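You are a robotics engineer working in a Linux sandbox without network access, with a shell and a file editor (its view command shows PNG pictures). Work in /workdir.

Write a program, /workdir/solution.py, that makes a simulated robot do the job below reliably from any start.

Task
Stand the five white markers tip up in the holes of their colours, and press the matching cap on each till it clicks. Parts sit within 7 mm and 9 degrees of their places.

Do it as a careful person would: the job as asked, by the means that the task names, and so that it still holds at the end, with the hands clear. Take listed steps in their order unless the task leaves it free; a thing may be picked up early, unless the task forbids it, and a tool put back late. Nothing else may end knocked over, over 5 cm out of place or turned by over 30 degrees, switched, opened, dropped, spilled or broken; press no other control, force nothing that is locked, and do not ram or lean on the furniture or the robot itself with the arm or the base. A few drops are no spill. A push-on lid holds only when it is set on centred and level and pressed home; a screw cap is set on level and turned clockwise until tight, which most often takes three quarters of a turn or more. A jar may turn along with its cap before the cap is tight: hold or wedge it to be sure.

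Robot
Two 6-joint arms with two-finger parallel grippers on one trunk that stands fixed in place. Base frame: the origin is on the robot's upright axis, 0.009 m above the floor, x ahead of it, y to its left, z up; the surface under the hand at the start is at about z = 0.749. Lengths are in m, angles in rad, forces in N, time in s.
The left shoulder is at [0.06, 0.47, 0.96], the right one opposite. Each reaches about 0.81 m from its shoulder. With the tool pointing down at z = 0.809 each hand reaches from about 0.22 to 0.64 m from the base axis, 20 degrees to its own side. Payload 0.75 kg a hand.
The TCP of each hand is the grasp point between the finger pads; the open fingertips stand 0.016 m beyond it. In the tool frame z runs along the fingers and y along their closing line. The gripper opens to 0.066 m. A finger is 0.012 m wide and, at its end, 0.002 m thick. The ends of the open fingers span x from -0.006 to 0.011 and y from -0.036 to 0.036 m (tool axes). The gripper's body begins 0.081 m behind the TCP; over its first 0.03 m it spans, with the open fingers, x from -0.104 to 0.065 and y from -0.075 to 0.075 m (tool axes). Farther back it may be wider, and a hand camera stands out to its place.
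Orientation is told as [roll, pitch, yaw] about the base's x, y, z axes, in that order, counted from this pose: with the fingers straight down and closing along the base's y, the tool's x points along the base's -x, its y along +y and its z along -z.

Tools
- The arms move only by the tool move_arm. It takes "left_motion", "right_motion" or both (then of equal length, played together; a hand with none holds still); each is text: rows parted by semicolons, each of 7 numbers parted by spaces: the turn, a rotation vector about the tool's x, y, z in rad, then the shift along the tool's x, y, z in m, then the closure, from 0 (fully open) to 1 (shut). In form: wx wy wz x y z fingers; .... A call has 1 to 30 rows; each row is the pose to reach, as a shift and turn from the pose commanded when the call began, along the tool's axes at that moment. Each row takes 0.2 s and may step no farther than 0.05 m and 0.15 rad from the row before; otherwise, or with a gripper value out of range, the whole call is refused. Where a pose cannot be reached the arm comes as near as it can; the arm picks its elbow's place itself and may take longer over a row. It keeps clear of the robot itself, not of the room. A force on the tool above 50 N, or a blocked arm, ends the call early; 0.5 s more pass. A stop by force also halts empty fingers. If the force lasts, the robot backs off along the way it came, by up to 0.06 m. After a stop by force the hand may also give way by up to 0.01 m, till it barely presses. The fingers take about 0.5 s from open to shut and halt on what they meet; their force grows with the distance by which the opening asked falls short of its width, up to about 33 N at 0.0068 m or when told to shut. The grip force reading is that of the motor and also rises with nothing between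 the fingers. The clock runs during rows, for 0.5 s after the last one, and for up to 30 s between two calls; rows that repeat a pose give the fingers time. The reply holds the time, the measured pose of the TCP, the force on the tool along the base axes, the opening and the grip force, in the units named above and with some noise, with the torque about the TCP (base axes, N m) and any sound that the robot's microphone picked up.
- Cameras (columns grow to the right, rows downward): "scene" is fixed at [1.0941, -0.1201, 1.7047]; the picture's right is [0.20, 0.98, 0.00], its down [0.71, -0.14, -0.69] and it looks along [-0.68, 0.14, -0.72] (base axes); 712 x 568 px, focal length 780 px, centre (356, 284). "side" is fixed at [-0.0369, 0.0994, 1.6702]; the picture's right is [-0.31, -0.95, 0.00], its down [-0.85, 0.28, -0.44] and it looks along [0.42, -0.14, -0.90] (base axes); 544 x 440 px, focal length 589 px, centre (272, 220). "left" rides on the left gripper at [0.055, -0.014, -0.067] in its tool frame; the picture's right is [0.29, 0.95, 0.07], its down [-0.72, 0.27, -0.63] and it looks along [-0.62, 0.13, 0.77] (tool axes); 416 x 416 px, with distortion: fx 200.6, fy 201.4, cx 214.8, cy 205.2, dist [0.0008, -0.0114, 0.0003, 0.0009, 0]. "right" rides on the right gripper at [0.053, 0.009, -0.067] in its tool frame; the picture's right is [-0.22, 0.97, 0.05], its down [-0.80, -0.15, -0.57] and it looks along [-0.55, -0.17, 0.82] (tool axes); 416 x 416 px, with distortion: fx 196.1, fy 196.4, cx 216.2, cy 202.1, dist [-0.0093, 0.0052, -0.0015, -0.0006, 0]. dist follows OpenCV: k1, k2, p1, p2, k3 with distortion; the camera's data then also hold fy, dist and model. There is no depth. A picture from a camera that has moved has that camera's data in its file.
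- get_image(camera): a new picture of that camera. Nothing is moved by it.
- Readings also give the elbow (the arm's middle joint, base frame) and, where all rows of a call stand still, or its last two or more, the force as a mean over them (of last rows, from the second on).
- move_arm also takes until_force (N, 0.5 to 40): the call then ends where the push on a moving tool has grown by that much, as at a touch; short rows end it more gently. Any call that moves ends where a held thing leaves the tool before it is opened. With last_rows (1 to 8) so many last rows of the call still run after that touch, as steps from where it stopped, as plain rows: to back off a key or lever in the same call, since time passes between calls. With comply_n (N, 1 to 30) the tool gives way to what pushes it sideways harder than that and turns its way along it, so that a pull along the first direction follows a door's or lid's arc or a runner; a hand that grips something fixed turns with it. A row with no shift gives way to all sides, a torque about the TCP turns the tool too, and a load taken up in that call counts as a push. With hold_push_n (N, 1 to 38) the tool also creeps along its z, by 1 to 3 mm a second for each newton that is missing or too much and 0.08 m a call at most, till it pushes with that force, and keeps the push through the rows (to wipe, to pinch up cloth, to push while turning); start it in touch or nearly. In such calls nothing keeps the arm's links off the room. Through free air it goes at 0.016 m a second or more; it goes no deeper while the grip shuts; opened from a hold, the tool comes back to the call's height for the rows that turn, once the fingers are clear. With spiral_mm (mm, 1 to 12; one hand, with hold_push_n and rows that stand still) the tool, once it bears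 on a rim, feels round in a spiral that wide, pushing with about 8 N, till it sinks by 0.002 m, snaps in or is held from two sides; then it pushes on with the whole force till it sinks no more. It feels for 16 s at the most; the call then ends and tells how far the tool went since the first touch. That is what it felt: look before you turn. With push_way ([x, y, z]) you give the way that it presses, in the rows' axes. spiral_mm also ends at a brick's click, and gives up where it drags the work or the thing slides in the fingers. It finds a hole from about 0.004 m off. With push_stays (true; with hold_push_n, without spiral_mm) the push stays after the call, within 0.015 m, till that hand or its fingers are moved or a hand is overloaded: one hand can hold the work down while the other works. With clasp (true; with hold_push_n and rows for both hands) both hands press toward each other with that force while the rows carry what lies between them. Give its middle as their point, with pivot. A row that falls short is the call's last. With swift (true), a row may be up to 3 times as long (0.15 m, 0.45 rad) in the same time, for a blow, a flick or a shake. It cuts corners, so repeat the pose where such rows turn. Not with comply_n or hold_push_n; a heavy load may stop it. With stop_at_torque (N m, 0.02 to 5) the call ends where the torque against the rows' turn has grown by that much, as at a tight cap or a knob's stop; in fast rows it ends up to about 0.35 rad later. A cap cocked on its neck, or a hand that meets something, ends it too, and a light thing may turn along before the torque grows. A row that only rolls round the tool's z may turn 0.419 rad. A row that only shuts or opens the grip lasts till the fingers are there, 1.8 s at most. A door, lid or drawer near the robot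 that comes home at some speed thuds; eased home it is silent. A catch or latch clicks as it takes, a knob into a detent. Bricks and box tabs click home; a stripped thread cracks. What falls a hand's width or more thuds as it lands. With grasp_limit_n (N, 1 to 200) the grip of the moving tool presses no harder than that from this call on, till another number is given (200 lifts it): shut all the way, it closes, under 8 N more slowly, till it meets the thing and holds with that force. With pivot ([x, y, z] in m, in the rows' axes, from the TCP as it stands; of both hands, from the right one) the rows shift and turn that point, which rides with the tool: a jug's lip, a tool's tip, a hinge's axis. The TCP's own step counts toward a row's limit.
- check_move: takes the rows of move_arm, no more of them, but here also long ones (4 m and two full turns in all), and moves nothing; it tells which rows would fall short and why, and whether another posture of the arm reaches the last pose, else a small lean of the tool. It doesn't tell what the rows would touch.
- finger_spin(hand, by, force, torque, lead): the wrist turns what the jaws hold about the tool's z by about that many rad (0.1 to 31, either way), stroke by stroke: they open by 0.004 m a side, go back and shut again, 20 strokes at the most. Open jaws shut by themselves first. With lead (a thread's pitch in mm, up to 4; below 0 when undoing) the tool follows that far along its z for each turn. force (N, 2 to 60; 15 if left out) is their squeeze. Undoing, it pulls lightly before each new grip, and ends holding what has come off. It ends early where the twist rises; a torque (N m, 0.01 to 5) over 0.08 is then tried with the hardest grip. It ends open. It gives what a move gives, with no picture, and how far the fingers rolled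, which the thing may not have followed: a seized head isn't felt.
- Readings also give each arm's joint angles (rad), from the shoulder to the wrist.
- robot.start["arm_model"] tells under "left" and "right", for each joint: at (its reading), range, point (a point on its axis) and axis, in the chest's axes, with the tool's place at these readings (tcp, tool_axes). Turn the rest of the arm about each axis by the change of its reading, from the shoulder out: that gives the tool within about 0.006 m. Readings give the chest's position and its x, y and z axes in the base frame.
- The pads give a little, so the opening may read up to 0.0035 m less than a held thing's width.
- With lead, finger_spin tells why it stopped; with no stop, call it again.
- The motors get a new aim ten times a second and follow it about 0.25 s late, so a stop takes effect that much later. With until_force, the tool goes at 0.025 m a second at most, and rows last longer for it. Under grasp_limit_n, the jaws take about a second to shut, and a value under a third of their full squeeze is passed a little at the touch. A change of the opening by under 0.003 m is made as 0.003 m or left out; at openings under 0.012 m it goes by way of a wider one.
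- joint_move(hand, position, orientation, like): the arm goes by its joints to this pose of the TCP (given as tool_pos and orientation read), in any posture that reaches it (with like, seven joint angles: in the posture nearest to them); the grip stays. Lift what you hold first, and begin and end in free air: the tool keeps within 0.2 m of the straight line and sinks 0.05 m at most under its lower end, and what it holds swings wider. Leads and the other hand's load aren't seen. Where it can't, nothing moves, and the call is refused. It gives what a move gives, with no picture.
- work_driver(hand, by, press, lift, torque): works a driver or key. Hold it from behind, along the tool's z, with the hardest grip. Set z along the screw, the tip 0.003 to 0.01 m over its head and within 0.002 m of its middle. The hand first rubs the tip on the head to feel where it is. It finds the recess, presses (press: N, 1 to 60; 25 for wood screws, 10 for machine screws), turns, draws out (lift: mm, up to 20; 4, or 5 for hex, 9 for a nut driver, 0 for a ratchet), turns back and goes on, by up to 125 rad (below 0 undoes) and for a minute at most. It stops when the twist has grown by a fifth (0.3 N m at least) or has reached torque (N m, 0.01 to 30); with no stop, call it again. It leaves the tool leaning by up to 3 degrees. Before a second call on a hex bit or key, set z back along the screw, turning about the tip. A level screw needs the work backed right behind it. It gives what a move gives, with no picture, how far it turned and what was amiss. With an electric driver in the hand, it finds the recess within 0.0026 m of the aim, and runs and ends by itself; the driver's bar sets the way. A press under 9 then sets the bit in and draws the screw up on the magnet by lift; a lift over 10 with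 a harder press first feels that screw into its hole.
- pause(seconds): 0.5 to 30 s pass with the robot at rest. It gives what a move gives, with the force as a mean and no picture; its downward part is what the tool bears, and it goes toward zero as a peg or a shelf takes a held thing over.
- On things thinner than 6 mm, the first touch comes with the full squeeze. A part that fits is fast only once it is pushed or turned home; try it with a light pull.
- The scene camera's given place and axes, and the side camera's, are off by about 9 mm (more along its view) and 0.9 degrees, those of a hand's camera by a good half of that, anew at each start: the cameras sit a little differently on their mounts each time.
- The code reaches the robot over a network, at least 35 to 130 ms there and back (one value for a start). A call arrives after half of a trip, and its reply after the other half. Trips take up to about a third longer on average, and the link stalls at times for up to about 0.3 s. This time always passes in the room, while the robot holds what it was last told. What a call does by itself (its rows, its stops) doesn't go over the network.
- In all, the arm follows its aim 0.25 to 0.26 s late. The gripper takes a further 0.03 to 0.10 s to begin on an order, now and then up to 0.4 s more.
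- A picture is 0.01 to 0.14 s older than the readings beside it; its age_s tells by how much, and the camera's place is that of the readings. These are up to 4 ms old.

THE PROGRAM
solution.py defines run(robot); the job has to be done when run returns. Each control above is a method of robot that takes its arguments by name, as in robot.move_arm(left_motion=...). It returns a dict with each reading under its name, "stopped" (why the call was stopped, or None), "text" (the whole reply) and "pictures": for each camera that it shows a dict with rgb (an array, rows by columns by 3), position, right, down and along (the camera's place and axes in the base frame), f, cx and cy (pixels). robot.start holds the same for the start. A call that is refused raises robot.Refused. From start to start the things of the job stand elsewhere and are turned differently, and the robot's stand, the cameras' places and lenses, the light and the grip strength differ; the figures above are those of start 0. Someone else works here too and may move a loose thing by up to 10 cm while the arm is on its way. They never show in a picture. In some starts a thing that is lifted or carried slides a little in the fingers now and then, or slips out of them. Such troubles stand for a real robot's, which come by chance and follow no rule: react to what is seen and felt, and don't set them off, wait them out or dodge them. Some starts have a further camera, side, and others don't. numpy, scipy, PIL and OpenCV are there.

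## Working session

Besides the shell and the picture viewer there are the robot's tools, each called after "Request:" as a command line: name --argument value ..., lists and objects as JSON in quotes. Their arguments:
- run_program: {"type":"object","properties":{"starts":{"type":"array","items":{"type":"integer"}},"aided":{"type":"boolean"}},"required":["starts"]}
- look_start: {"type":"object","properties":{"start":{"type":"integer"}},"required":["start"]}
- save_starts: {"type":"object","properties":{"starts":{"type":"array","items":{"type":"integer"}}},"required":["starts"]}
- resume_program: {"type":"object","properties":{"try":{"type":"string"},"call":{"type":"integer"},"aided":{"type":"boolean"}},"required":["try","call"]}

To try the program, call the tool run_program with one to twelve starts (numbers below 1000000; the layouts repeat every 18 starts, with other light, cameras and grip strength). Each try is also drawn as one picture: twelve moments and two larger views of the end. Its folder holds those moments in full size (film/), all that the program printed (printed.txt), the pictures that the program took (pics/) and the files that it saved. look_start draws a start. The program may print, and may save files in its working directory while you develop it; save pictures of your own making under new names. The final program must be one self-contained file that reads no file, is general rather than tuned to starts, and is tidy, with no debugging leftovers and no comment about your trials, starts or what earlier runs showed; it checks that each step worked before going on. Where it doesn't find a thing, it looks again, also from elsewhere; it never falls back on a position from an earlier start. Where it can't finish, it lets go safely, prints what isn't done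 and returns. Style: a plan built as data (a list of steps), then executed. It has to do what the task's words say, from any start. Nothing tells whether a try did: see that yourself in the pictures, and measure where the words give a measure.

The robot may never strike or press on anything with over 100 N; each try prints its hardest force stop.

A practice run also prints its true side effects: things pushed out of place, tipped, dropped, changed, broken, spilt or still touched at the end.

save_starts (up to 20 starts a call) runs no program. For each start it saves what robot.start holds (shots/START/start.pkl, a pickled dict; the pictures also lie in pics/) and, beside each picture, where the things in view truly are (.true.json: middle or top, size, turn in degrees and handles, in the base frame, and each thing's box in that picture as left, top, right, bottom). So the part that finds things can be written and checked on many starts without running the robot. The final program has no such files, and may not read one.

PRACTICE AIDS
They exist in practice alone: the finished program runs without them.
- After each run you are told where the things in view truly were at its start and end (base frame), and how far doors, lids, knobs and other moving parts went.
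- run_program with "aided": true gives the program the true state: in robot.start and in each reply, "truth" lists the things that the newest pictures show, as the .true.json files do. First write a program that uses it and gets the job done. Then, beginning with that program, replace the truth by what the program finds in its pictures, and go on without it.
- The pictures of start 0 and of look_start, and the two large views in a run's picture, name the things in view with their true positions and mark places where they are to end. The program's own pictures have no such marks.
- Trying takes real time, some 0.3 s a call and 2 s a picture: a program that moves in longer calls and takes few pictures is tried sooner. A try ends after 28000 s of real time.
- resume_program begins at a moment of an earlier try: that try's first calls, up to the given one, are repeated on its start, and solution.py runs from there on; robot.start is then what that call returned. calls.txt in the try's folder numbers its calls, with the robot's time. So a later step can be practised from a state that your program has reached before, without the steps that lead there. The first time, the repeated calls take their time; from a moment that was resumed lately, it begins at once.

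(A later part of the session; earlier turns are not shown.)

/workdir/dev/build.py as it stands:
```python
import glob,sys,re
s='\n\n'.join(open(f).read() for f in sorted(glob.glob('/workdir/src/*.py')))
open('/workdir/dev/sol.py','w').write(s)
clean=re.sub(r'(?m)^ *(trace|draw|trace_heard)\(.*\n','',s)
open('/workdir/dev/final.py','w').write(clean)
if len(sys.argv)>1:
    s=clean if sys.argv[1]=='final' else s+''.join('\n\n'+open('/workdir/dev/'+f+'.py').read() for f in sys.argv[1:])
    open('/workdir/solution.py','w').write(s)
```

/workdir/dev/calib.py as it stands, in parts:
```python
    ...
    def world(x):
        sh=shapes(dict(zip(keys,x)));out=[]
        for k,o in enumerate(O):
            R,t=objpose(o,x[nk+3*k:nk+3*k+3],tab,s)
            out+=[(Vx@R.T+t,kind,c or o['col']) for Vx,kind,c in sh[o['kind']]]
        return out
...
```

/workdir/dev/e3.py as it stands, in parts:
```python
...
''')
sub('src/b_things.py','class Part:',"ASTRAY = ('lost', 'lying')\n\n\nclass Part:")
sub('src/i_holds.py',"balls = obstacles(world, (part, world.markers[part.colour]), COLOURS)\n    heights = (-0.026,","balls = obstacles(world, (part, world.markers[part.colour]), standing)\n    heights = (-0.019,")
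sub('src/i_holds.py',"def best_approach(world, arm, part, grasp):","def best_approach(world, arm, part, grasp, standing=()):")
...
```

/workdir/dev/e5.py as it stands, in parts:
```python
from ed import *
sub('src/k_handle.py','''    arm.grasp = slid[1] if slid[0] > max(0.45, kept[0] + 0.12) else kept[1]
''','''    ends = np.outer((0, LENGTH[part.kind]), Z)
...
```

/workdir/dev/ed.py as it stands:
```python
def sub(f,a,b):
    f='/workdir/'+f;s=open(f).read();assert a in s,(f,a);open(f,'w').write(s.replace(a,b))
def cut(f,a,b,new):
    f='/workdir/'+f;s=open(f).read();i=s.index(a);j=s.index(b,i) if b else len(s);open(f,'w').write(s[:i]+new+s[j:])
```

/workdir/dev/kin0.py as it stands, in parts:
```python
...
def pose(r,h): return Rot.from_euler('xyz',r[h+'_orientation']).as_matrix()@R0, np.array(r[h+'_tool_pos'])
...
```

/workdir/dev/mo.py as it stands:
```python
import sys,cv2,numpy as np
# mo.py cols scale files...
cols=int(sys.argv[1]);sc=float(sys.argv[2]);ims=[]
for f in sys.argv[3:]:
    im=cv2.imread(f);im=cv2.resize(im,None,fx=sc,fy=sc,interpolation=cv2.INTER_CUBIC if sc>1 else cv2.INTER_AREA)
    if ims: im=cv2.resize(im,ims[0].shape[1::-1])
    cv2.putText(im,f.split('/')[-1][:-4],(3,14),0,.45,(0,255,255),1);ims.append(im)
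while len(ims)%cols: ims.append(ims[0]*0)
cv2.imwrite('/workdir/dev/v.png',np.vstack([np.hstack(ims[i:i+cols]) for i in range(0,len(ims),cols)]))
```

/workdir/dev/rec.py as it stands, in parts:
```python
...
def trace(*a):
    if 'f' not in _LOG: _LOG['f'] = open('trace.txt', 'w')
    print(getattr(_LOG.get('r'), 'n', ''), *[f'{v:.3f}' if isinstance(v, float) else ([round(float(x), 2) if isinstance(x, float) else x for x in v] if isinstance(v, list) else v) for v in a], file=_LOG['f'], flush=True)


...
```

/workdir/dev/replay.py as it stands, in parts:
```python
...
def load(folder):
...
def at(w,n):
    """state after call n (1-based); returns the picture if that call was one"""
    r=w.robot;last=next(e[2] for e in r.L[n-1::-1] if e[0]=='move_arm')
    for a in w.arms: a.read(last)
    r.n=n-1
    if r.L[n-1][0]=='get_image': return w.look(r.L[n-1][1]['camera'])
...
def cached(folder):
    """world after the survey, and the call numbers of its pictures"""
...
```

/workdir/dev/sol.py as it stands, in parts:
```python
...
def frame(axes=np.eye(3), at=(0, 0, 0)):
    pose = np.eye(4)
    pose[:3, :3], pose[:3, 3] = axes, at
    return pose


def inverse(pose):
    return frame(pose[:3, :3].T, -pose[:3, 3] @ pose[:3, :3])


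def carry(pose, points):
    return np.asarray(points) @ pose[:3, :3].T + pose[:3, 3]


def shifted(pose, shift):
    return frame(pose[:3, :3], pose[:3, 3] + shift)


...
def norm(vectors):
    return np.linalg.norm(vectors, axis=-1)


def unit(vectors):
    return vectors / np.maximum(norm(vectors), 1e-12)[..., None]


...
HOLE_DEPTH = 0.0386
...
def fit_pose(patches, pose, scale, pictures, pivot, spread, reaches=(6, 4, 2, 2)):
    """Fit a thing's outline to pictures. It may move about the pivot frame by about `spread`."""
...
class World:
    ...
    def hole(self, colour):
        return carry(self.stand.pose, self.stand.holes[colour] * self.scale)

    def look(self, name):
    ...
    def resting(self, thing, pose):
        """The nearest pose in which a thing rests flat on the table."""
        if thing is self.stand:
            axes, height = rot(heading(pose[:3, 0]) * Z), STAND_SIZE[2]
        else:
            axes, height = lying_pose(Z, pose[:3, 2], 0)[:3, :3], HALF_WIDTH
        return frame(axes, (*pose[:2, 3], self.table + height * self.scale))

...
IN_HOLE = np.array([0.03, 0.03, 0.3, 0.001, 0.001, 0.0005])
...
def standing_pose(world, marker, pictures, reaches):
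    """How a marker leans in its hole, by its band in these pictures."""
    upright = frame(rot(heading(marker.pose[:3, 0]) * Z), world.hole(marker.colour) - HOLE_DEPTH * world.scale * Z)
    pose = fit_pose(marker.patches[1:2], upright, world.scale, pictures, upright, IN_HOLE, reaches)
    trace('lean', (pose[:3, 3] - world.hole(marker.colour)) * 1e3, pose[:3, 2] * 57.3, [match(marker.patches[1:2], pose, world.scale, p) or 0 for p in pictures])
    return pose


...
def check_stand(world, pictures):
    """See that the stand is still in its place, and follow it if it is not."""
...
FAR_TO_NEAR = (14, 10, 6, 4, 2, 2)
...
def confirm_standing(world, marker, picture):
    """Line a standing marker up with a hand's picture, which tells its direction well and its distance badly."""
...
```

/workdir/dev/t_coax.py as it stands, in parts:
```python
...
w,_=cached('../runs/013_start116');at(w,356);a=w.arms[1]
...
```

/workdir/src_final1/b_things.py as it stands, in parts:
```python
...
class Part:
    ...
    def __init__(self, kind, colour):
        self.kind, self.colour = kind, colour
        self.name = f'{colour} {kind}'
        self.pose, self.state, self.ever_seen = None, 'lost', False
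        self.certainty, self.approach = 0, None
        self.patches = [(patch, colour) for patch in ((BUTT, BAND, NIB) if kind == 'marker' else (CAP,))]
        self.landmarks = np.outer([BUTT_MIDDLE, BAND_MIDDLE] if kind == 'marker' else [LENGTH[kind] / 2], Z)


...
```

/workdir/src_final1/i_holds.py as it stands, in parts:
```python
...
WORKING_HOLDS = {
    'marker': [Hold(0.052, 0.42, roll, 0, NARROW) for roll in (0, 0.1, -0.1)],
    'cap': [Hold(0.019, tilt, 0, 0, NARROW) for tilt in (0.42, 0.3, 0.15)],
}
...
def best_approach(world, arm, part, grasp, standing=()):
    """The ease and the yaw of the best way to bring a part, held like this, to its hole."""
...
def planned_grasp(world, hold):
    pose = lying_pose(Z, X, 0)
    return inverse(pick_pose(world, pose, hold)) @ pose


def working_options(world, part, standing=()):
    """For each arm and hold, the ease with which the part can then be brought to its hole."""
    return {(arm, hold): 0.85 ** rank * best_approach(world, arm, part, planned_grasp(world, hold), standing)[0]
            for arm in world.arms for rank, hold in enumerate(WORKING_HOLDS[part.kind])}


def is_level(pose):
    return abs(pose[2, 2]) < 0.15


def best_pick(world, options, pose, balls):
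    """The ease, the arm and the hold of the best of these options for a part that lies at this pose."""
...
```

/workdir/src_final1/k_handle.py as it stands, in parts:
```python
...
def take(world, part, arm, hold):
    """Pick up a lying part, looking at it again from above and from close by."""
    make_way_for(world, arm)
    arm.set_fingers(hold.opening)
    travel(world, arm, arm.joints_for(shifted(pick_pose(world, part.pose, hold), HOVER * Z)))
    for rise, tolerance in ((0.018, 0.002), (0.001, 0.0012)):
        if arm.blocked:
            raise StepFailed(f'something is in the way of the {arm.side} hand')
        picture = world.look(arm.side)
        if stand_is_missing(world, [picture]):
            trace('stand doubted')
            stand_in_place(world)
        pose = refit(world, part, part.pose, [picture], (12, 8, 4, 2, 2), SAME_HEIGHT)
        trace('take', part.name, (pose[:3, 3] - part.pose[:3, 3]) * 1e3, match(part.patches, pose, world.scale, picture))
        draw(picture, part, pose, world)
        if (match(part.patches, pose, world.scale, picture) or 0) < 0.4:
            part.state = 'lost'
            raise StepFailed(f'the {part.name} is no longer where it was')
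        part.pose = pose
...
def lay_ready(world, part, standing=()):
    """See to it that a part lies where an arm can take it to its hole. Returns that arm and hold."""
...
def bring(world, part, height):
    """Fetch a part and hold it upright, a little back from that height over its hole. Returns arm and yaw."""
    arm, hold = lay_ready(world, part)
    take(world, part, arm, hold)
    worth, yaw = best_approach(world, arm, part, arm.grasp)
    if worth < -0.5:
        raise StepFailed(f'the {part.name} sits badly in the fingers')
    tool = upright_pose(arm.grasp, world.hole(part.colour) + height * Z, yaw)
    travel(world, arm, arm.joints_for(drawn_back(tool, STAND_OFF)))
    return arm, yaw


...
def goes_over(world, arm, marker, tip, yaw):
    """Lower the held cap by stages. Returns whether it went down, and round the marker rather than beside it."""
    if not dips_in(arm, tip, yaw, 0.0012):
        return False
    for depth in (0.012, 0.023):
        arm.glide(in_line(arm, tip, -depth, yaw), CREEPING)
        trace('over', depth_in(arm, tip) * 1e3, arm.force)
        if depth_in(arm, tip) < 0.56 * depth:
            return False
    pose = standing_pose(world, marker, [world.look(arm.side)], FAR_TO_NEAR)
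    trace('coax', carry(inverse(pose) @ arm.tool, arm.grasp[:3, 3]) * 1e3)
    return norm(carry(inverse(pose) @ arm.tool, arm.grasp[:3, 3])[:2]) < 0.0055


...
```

View /workdir/dev/v.png

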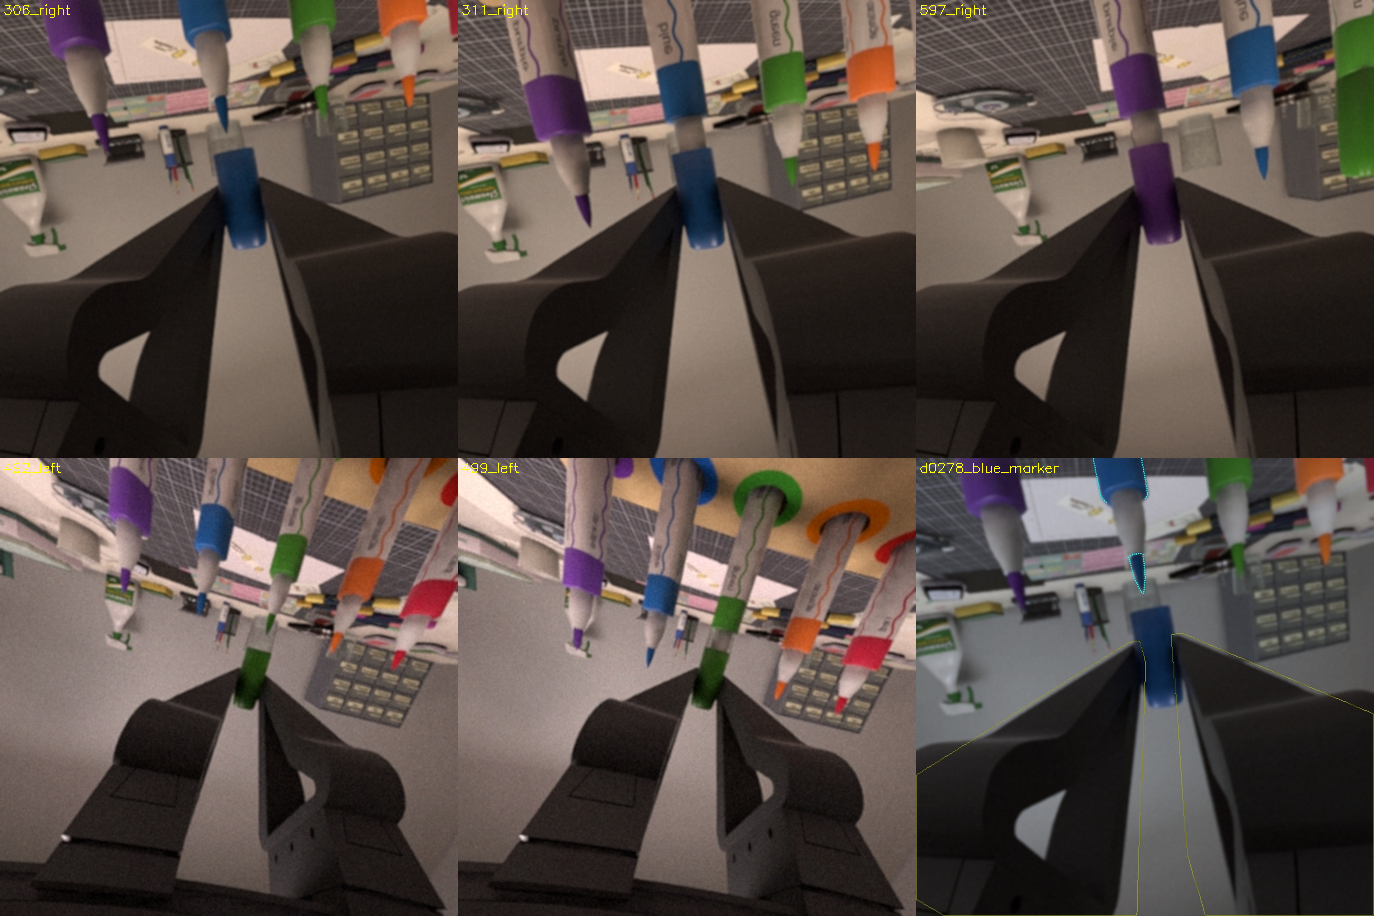

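```bash
cd /workdir/dev; cat t_coax.py | head -30; cat > t_coax2.py <<'E'
from replay import *
import re
F=sorted(f for k in ('018','019','022','024','025','026','027','028','030','033') for f in glob.glob(f'../runs/{k}_start*'))
R=[]
def nums(l): return np.array([float(x) for x in re.findall(r'-?\d+\.\d*',l)])
for f in F[int(sys.argv[1])::2]:
    try: w,_=cached(f)
    except Exception as e: continue
    pics=[]
    for l in open(f+'/trace.txt'):
        t=l.split();n=int(t[0])
        if t[1]=='STEP' and t[2]=='put': m=w.markers[t[4]]
        if t[1]=='stand' and not l.count('STEP'): w.stand.pose=w.resting(w.stand,shifted(w.stand.pose,nums(l)[:3]/1e3));ns=n
        if t[1]=='lined': nl=n
        if t[1]=='coax':
            if '316' in f and n>760: break
            P=[at(w,k) for k in range(ns-len(w.fixed)+1,ns+1)];P=[p for p in P if p and p.camera in w.fixed]
            check_stand(w,P);m.pose=standing_pose(w,m,P,(8,6,4,2,2));z0=m.pose[2,3]
            confirm_standing(w,m,at(w,nl));p=at(w,n);a=w.cameras[p.camera];g=G/1e3
            row=[(m.pose[2,3]-z0)*1e3]
            u=unit((m.pose[:3,3]-p.eye)*(1,1,0));mouth=carry(a.tool,g)
            def off(pose):
                d=mouth-pose[:3,3];d-=pose[:3,2]*(d@pose[:3,2]);return np.sign(d@u)*norm(d)*1e3
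            row.append(off(standing_pose(w,m,[p],FAR_TO_NEAR)))
            for sp in (IN_HOLE,np.array([.05,.05,.3,.001,.001,.002]),np.array([.1,.1,.3,.001,.001,.005])):
                row.append(off(fit_pose(m.patches[1:2],m.pose,w.scale,[p],m.pose,sp,FAR_TO_NEAR)))
            R.append((f[8:],n,m.colour,row))
        if t[1]=='load': G=nums(l)[9:12]
pickle.dump(R,open(f'coax{sys.argv[1]}.pkl','wb'))
E
(python t_coax2.py 0 & python t_coax2.py 1; wait); python - <<'E'
import pickle,numpy as np
np.set_printoptions(precision=2,suppress=True)
R=sum((pickle.load(open(f'/workdir/dev/coax{i}.pkl','rb')) for i in (0,1)),[]);A=np.array([r[3] for r in R]);print(len(A),A.mean(0),A.std(0));print(np.corrcoef(A.T)[0])
for r in sorted(R,key=lambda r:-np.abs(r[3][1:]).max())[:40]: print(r[:3],np.array(r[3]))
E
```

```text
from replay import *
def off(w,p,m,g):
    tool=w.cameras[p.camera].tool;m.pose=w.stand.pose;pose=standing_pose(w,m,[p],FAR_TO_NEAR)
    return carry(inverse(pose)@tool,g)[:2]*1e3
w,_=cached('../runs/013_start116');at(w,356);a=w.arms[1]
d=pickle.load(open('../runs/016_start116/p.pkl','rb'))[0];w.robot.get_image=lambda camera:d;p=w.look('right')
print(off(w,p,w.markers['green'],(.0229,-.0007,.0139)))
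for f in sorted(glob.glob('../runs/017*')):
    w,_=cached(f);L=[l for l in open(f+'/trace.txt')];o=[]
    for i,l in enumerate(L):
        t=l.split()
        if t[1]=='load': g=np.array(re.findall(r'\[(.*?)\]',l)[2].split(),float)[:3]/1e3
        if t[1]=='STEP' and t[2]=='put': c=t[4]
        if t[1]=='coax': o.append(off(w,at(w,int(t[0])),w.markers[c],g))
    print(f[-8:],*o)Traceback (most recent call last):
  File "/workdir/dev/t_coax2.py", line 13, in <module>
    if t[1]=='stand' and not l.count('STEP'): w.stand.pose=w.resting(w.stand,shifted(w.stand.pose,nums(l)[:3]/1e3));ns=n
                                                                             ~~~~~~~^^^^^^^^^^^^^^^^^^^^^^^^^^^^^^
  File "/workdir/dev/sol.py", line 49, in shifted
    return frame(pose[:3, :3], pose[:3, 3] + shift)
                               ~~~~~~~~~~~~^~~~~~~
ValueError: operands could not be broadcast together with shapes (3,) (0,) 
Traceback (most recent call last):
  File "<stdin>", line 3, in <module>
  File "<stdin>", line 3, in <genexpr>
FileNotFoundError: [Errno 2] No such file or directory: '/workdir/dev/coax0.pkl'
```

```bash
cd /workdir/dev; sed -i "s/not l.count('STEP')/'doubted' not in l/" t_coax2.py; python t_coax2.py 0; python - <<'E'
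import pickle,numpy as np
np.set_printoptions(precision=2,suppress=True)
R=sum((pickle.load(open(f'/workdir/dev/coax{i}.pkl','rb')) for i in (0,1)),[]);A=np.array([r[3] for r in R]);print(len(A),A.mean(0),A.std(0));print(np.corrcoef(A.T)[0])
print('316',A[['316' in r[0] for r in R]][[0,1,2,3,10,11,12]])
for r in sorted((r for r in R if '316' not in r[0]),key=lambda r:-np.abs(r[3][1:]).max())[:20]: print(r[:3],np.array(r[3]))
E
python - <<'E'
from replay import *
w,_=cached('../runs/013_start116');at(w,356);a=w.arms[1]
d=pickle.load(open('../runs/016_start116/p.pkl','rb'))[0];w.robot.get_image=lambda camera:d;p=w.look('right');m=w.markers['green'];m.pose=w.stand.pose
up=frame(at=w.hole('green')-HOLE_DEPTH*w.scale*Z)
for sp in (IN_HOLE,np.array([.05,.05,.3,.001,.001,.002]),np.array([.1,.1,.3,.001,.001,.005])):
    q=fit_pose(m.patches[1:2],up,w.scale,[p],up,sp,FAR_TO_NEAR);print(norm(carry(inverse(q)@a.tool,(.0229,-.0007,.0139))[:2])*1e3)
E
```

```text
291 [ 0.36 -1.8  -0.84 -0.36 -0.31] [ 0.7  10.7  10.66 10.71 10.79]
[ 1.   -0.11  0.04  0.03  0.04]
316 [[ 2.12 -6.91 -1.91 -0.87 -0.41]
 [ 2.61 -7.76 -1.44 -0.53  0.4 ]
 [ 2.7  -8.8  -2.76 -2.39 -2.06]
 [ 2.45 -6.94 -1.13  1.11  1.18]
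 [ 2.86 -6.58  0.26  0.9   0.94]
 [ 2.88 -6.72  0.51  0.84  0.72]
 [ 3.09 -7.18 -0.35 -0.46  0.36]]
('028_start245', 542, 'green') [   0.   -128.58 -128.58 -128.58 -128.58]
('028_start245', 674, 'purple') [   0.   -128.08 -128.08 -128.08 -128.08]
('027_start240', 239, 'red') [ 0.52 -2.25 -1.56 -3.99 -6.69]
('027_start241', 290, 'red') [ 0.02 -1.14  1.16  3.36  4.97]
('025_start226', 660, 'red') [ 0.84 -0.73  1.63  3.39  4.61]
('018_start201', 493, 'orange') [-0.51  0.83 -0.6   2.6   4.34]
('033_start314', 419, 'green') [ 0.24  0.38  1.36 -3.47 -4.24]
('018_start201', 450, 'red') [-0.53  1.36 -0.86  1.72  4.  ]
('018_start108', 368, 'red') [ 0.53 -0.72  0.77  2.76  3.93]
('019_start210', 266, 'red') [ 0.67 -2.5  -0.63 -2.12 -3.75]
('027_start234', 332, 'orange') [ 0.43 -1.89 -0.83 -2.13 -3.7 ]
('018_start108', 480, 'blue') [ 0.27 -1.21 -0.92 -1.66 -3.68]
('025_start227', 603, 'blue') [-1.19  1.06 -2.49  0.47 -3.64]
('018_start202', 397, 'red') [0.09 1.06 1.39 1.89 3.63]
('025_start225', 594, 'orange') [ 0.44 -2.63 -1.67 -2.37 -3.6 ]
('019_start215', 493, 'purple') [-0.16  0.23 -0.57 -0.56 -3.53]
('028_start249', 555, 'orange') [0.32 0.3  1.06 2.62 3.52]
('026_start231', 482, 'purple') [0.22 0.53 1.06 2.11 3.51]
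('025_start222', 438, 'green') [0.14 1.72 1.94 2.56 3.49]
('019_start208', 385, 'orange') [ 0.09 -0.88 -0.9   2.58  3.48]
10.14435757059412
11.37967102833627
12.058094377577374
```

```bash
cd /workdir && python - <<'E'
import sys; sys.path.insert(0,'dev')
from ed import *
sub('src/k_handle.py','''    pose = standing_pose(world, marker, [world.look(arm.side)], FAR_TO_NEAR)
''','''    picture = world.look(arm.side)
    pose = fit_pose(marker.patches[1:2], marker.pose, world.scale, [picture], marker.pose, IN_HOLE, FAR_TO_NEAR)
''')
sub('src/k_handle.py','''    arm, hold = lay_ready(world, part)
    take(''','''    arm, hold = lay_ready(world, part)
    part.fetches[arm] += 1
    take(''')
sub('src/b_things.py',"self.certainty, self.approach = 0, None","self.certainty, self.approach, self.fetches = 0, None, Counter()")
cut('src/i_holds.py','def working_options(','def is_level','''def working_options(world, part, standing=()):
    """For each arm and hold, the ease with which the part can then be brought to its hole.

    An arm that has fetched the part twice in vain counts for less, so that the other gets its turn.
    """
    return {(arm, hold): best_approach(world, arm, part, planned_grasp(world, hold), standing)[0]
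            * 0.85 ** rank * 0.3 ** (part.fetches[arm] // 2)
            for arm in world.arms for rank, hold in enumerate(WORKING_HOLDS[part.kind])}


''')
E
python dev/build.py; cd dev; python - <<'E'
from replay import *
F=sorted(f for k in ('018','019','026','027','033') for f in glob.glob(f'../runs/{k}_start*'))
for f in F:
    S,L=load(f);o=[]
    for l in open(f+'/trace.txt'):
        t=l.split()
        if t[1]=='take':
            n=int(t[0]);r=next(e[2] for e in L[n-1::-1] if e[0]=='move_arm');o.append((round(float(norm(np.array(r[L[n-1][1]['camera']+'_contact_force']))),1),n))
    print(f[-3:],sorted(o)[-2:],end='; ')
E
echo; sed -n 19,45p ../runs/033_start314/trace.txt | cut -c1-200; sed -n 58,110p ../runs/032_start314/calls.txt | tr '\n' ';'; ls ../runs/032_start314/pics | sed -n 55,90p | tr '\n' ' '
```

```text
108 [(9.4, 71), (9.8, 78)]; 122 [(8.8, 243), (10.9, 160)]; 200 [(7.7, 284), (8.5, 68)]; 201 [(8.6, 427), (11.1, 234)]; 202 [(8.6, 496), (9.1, 513)]; 203 [(8.9, 242), (10.7, 321)]; 204 [(6.8, 78), (7.9, 189)]; 205 [(6.7, 449), (6.8, 215)]; 206 [(7.4, 75), (7.5, 128)]; 207 [(9.7, 72), (9.8, 99)]; 208 [(7.5, 419), (7.8, 263)]; 209 [(8.2, 116), (8.3, 121)]; 210 [(7.6, 320), (9.2, 246)]; 211 [(9.2, 218), (10.0, 351)]; 212 [(8.4, 354), (8.5, 230)]; 213 [(7.5, 251), (7.9, 333)]; 214 [(8.9, 204), (9.3, 208)]; 215 [(8.4, 125), (8.4, 292)]; 216 [(9.5, 74), (10.0, 69)]; 217 [(10.8, 150), (11.5, 448)]; 229 [(9.8, 142), (9.9, 424)]; 230 [(8.8, 273), (8.9, 488)]; 231 [(7.0, 188), (8.8, 291)]; 232 [(9.0, 220), (9.3, 223)]; 233 [(8.3, 120), (9.1, 160)]; 234 [(8.2, 277), (8.4, 70)]; 235 [(8.9, 330), (9.7, 168)]; 236 [(7.2, 365), (9.1, 84)]; 237 [(8.9, 165), (10.3, 346)]; 238 [(9.5, 243), (9.8, 478)]; 239 [(8.0, 72), (8.3, 304)]; 240 [(7.9, 192), (8.3, 296)]; 241 [(6.4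, 449), (8.5, 67)]; 242 [(8.1, 316), (8.5, 157)]; 243 [(8.6, 288), (8.8, 114)]; 244 [(8.1, 318), (9.3, 325)]; 314 [(8.6, 161), (8.6, 306)]; 
64 STEP keep the orange marker within reach
64 STEP keep the green marker within reach
64 STEP keep the blue marker within reach
64 STEP keep the purple marker within reach
64 STEP keep the red cap within reach
64 STEP keep the orange cap within reach
64 STEP keep the green cap within reach
64 STEP keep the blue cap within reach
66 stand [-0. -0. -0.] [0.97, 0.96]
66 plan blue cap -0.013 left (0.019, 0.15, 0, 0, 0.024) [-0.7, -0.59, 0.01, 1.0, 0.85, 0.72] ('right', (0.017, 0, 0.2, 3.141592653589793, 0.024), array([ 382.8, -227.5,  768.5]))
69 take blue cap [ 0.7 -1.3 -0.1] 0.982
69 ends blue cap 29.925
72 take blue cap [-1.1  0.4  0. ] 0.984
72 ends blue cap 24.841
76 gripped 0.014 [2.2 1.2 0.1] [ 3.8  1.3 13.7] [-13.4   1.3  13.5] [57.3  0.   0.6]
78 load 0.014 [-13.4  -0.4  13.5   0.6] [-13.4  -0.4  14.5  -3.1] [-13.4  -0.4  13.5   0.6] [0.91, 0.91] 1.059
83 plan blue cap 1.000 right (0.019, 0.42, 0, 0, 0.024) [-0.7, -0.59, 0.01, 1.0, 0.85, 0.72] None
83 STEP keep the purple cap within reach
85 stand [ 0.  0. -0.] [0.98, 0.98]
85 identify blue cap [-0.11, -0.01, 0.03, 0.55, 0] []
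85 moved blue cap [ 2.4 -1.7  0.6]
85 plan purple cap -1 left (0.019, 0.42, 0, 0, 0.024) [-0.7, -0.59, -0.51, 1.0, 0.85, 0.72] ('right', (0.017, 0, 0.35, 3.141592653589793, 0.02), array([300. , -88.7, 768.5]))
88 take purple cap [ 0.1 -1.3 -0.2] 0.803
88 ends purple cap 33.789
90 take purple cap [-0.9  0.8  0.2] 0.906
90 ends purple cap 30.606
92 gripped 0.014 [-0.3  0.8  3.8] [ 1.5  1.  13.7] [-15.7   1.   13.4] [57.3  0.1  0.9]
58 99.8 s move_arm;59 100.6 s move_arm;60 100.6 s get_image;61 102.8 s move_arm;62 102.9 s get_image;63 106.3 s move_arm;64 106.3 s get_image;65 111.1 s move_arm;66 132.7 s get_image;67 132.8 s get_image;68 134.5 s move_arm;69 137.5 s move_arm;70 137.6 s get_image;71 139.8 s move_arm;72 140.9 s move_arm;73 141.7 s move_arm;74 141.8 s get_image;75 143.4 s move_arm;76 144.6 s move_arm;77 146.6 s move_arm;78 146.6 s get_image;79 150.9 s move_arm;80 152.5 s move_arm;81 153.4 s move_arm;82 154.6 s move_arm;83 156.5 s move_arm;84 156.9 s get_image;85 157.0 s get_image;86 158.6 s move_arm;87 163.1 s move_arm;88 163.2 s get_image;89 165.6 s move_arm;90 165.7 s get_image;91 166.9 s move_arm;92 169.9 s move_arm;93 170.3 s get_image;94 170.4 s get_image;95 171.8 s move_arm;96 171.8 s get_image;97 174.1 s move_arm;98 175.4 s move_arm;99 176.8 s move_arm;100 176.9 s get_image;101 178.2 s move_arm;102 178.9 s move_arm;103 180.1 s move_arm;104 182.1 s move_arm;105 182.2 s get_image;106 183.7 s move_arm;107 185.2 s move_arm;108 186.0 s move_arm;109 187.2 s move_arm;110 189.2 s move_arm;068_right.json 068_right.png 071_right.json 071_right.png 075_right.json 075_right.png 077_right.json 077_right.png 080_right.json 080_right.png 082_scene.json 082_scene.png 083_side.json 083_side.png 086_right.json 086_right.png 091_right.json 091_right.png 095_right.json 095_right.png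 102_scene.json 102_scene.png 103_side.json 103_side.png 106_right.json 106_right.png 109_right.json 109_right.png 112_scene.json 112_scene.png 113_side.json 113_side.png 115_right.json 115_right.png 119_right.json 119_right.png Traceback (most recent call last):
  File "<stdin>", line 8, in <module>
KeyError: 'side_contact_force'
```

```bash
cd /workdir && python dev/mo.py 3 1.0 runs/032_start314/pics/{106_right,109_right,119_right}.png && python dev/build.py rec m1
```

```text
(no output)
```

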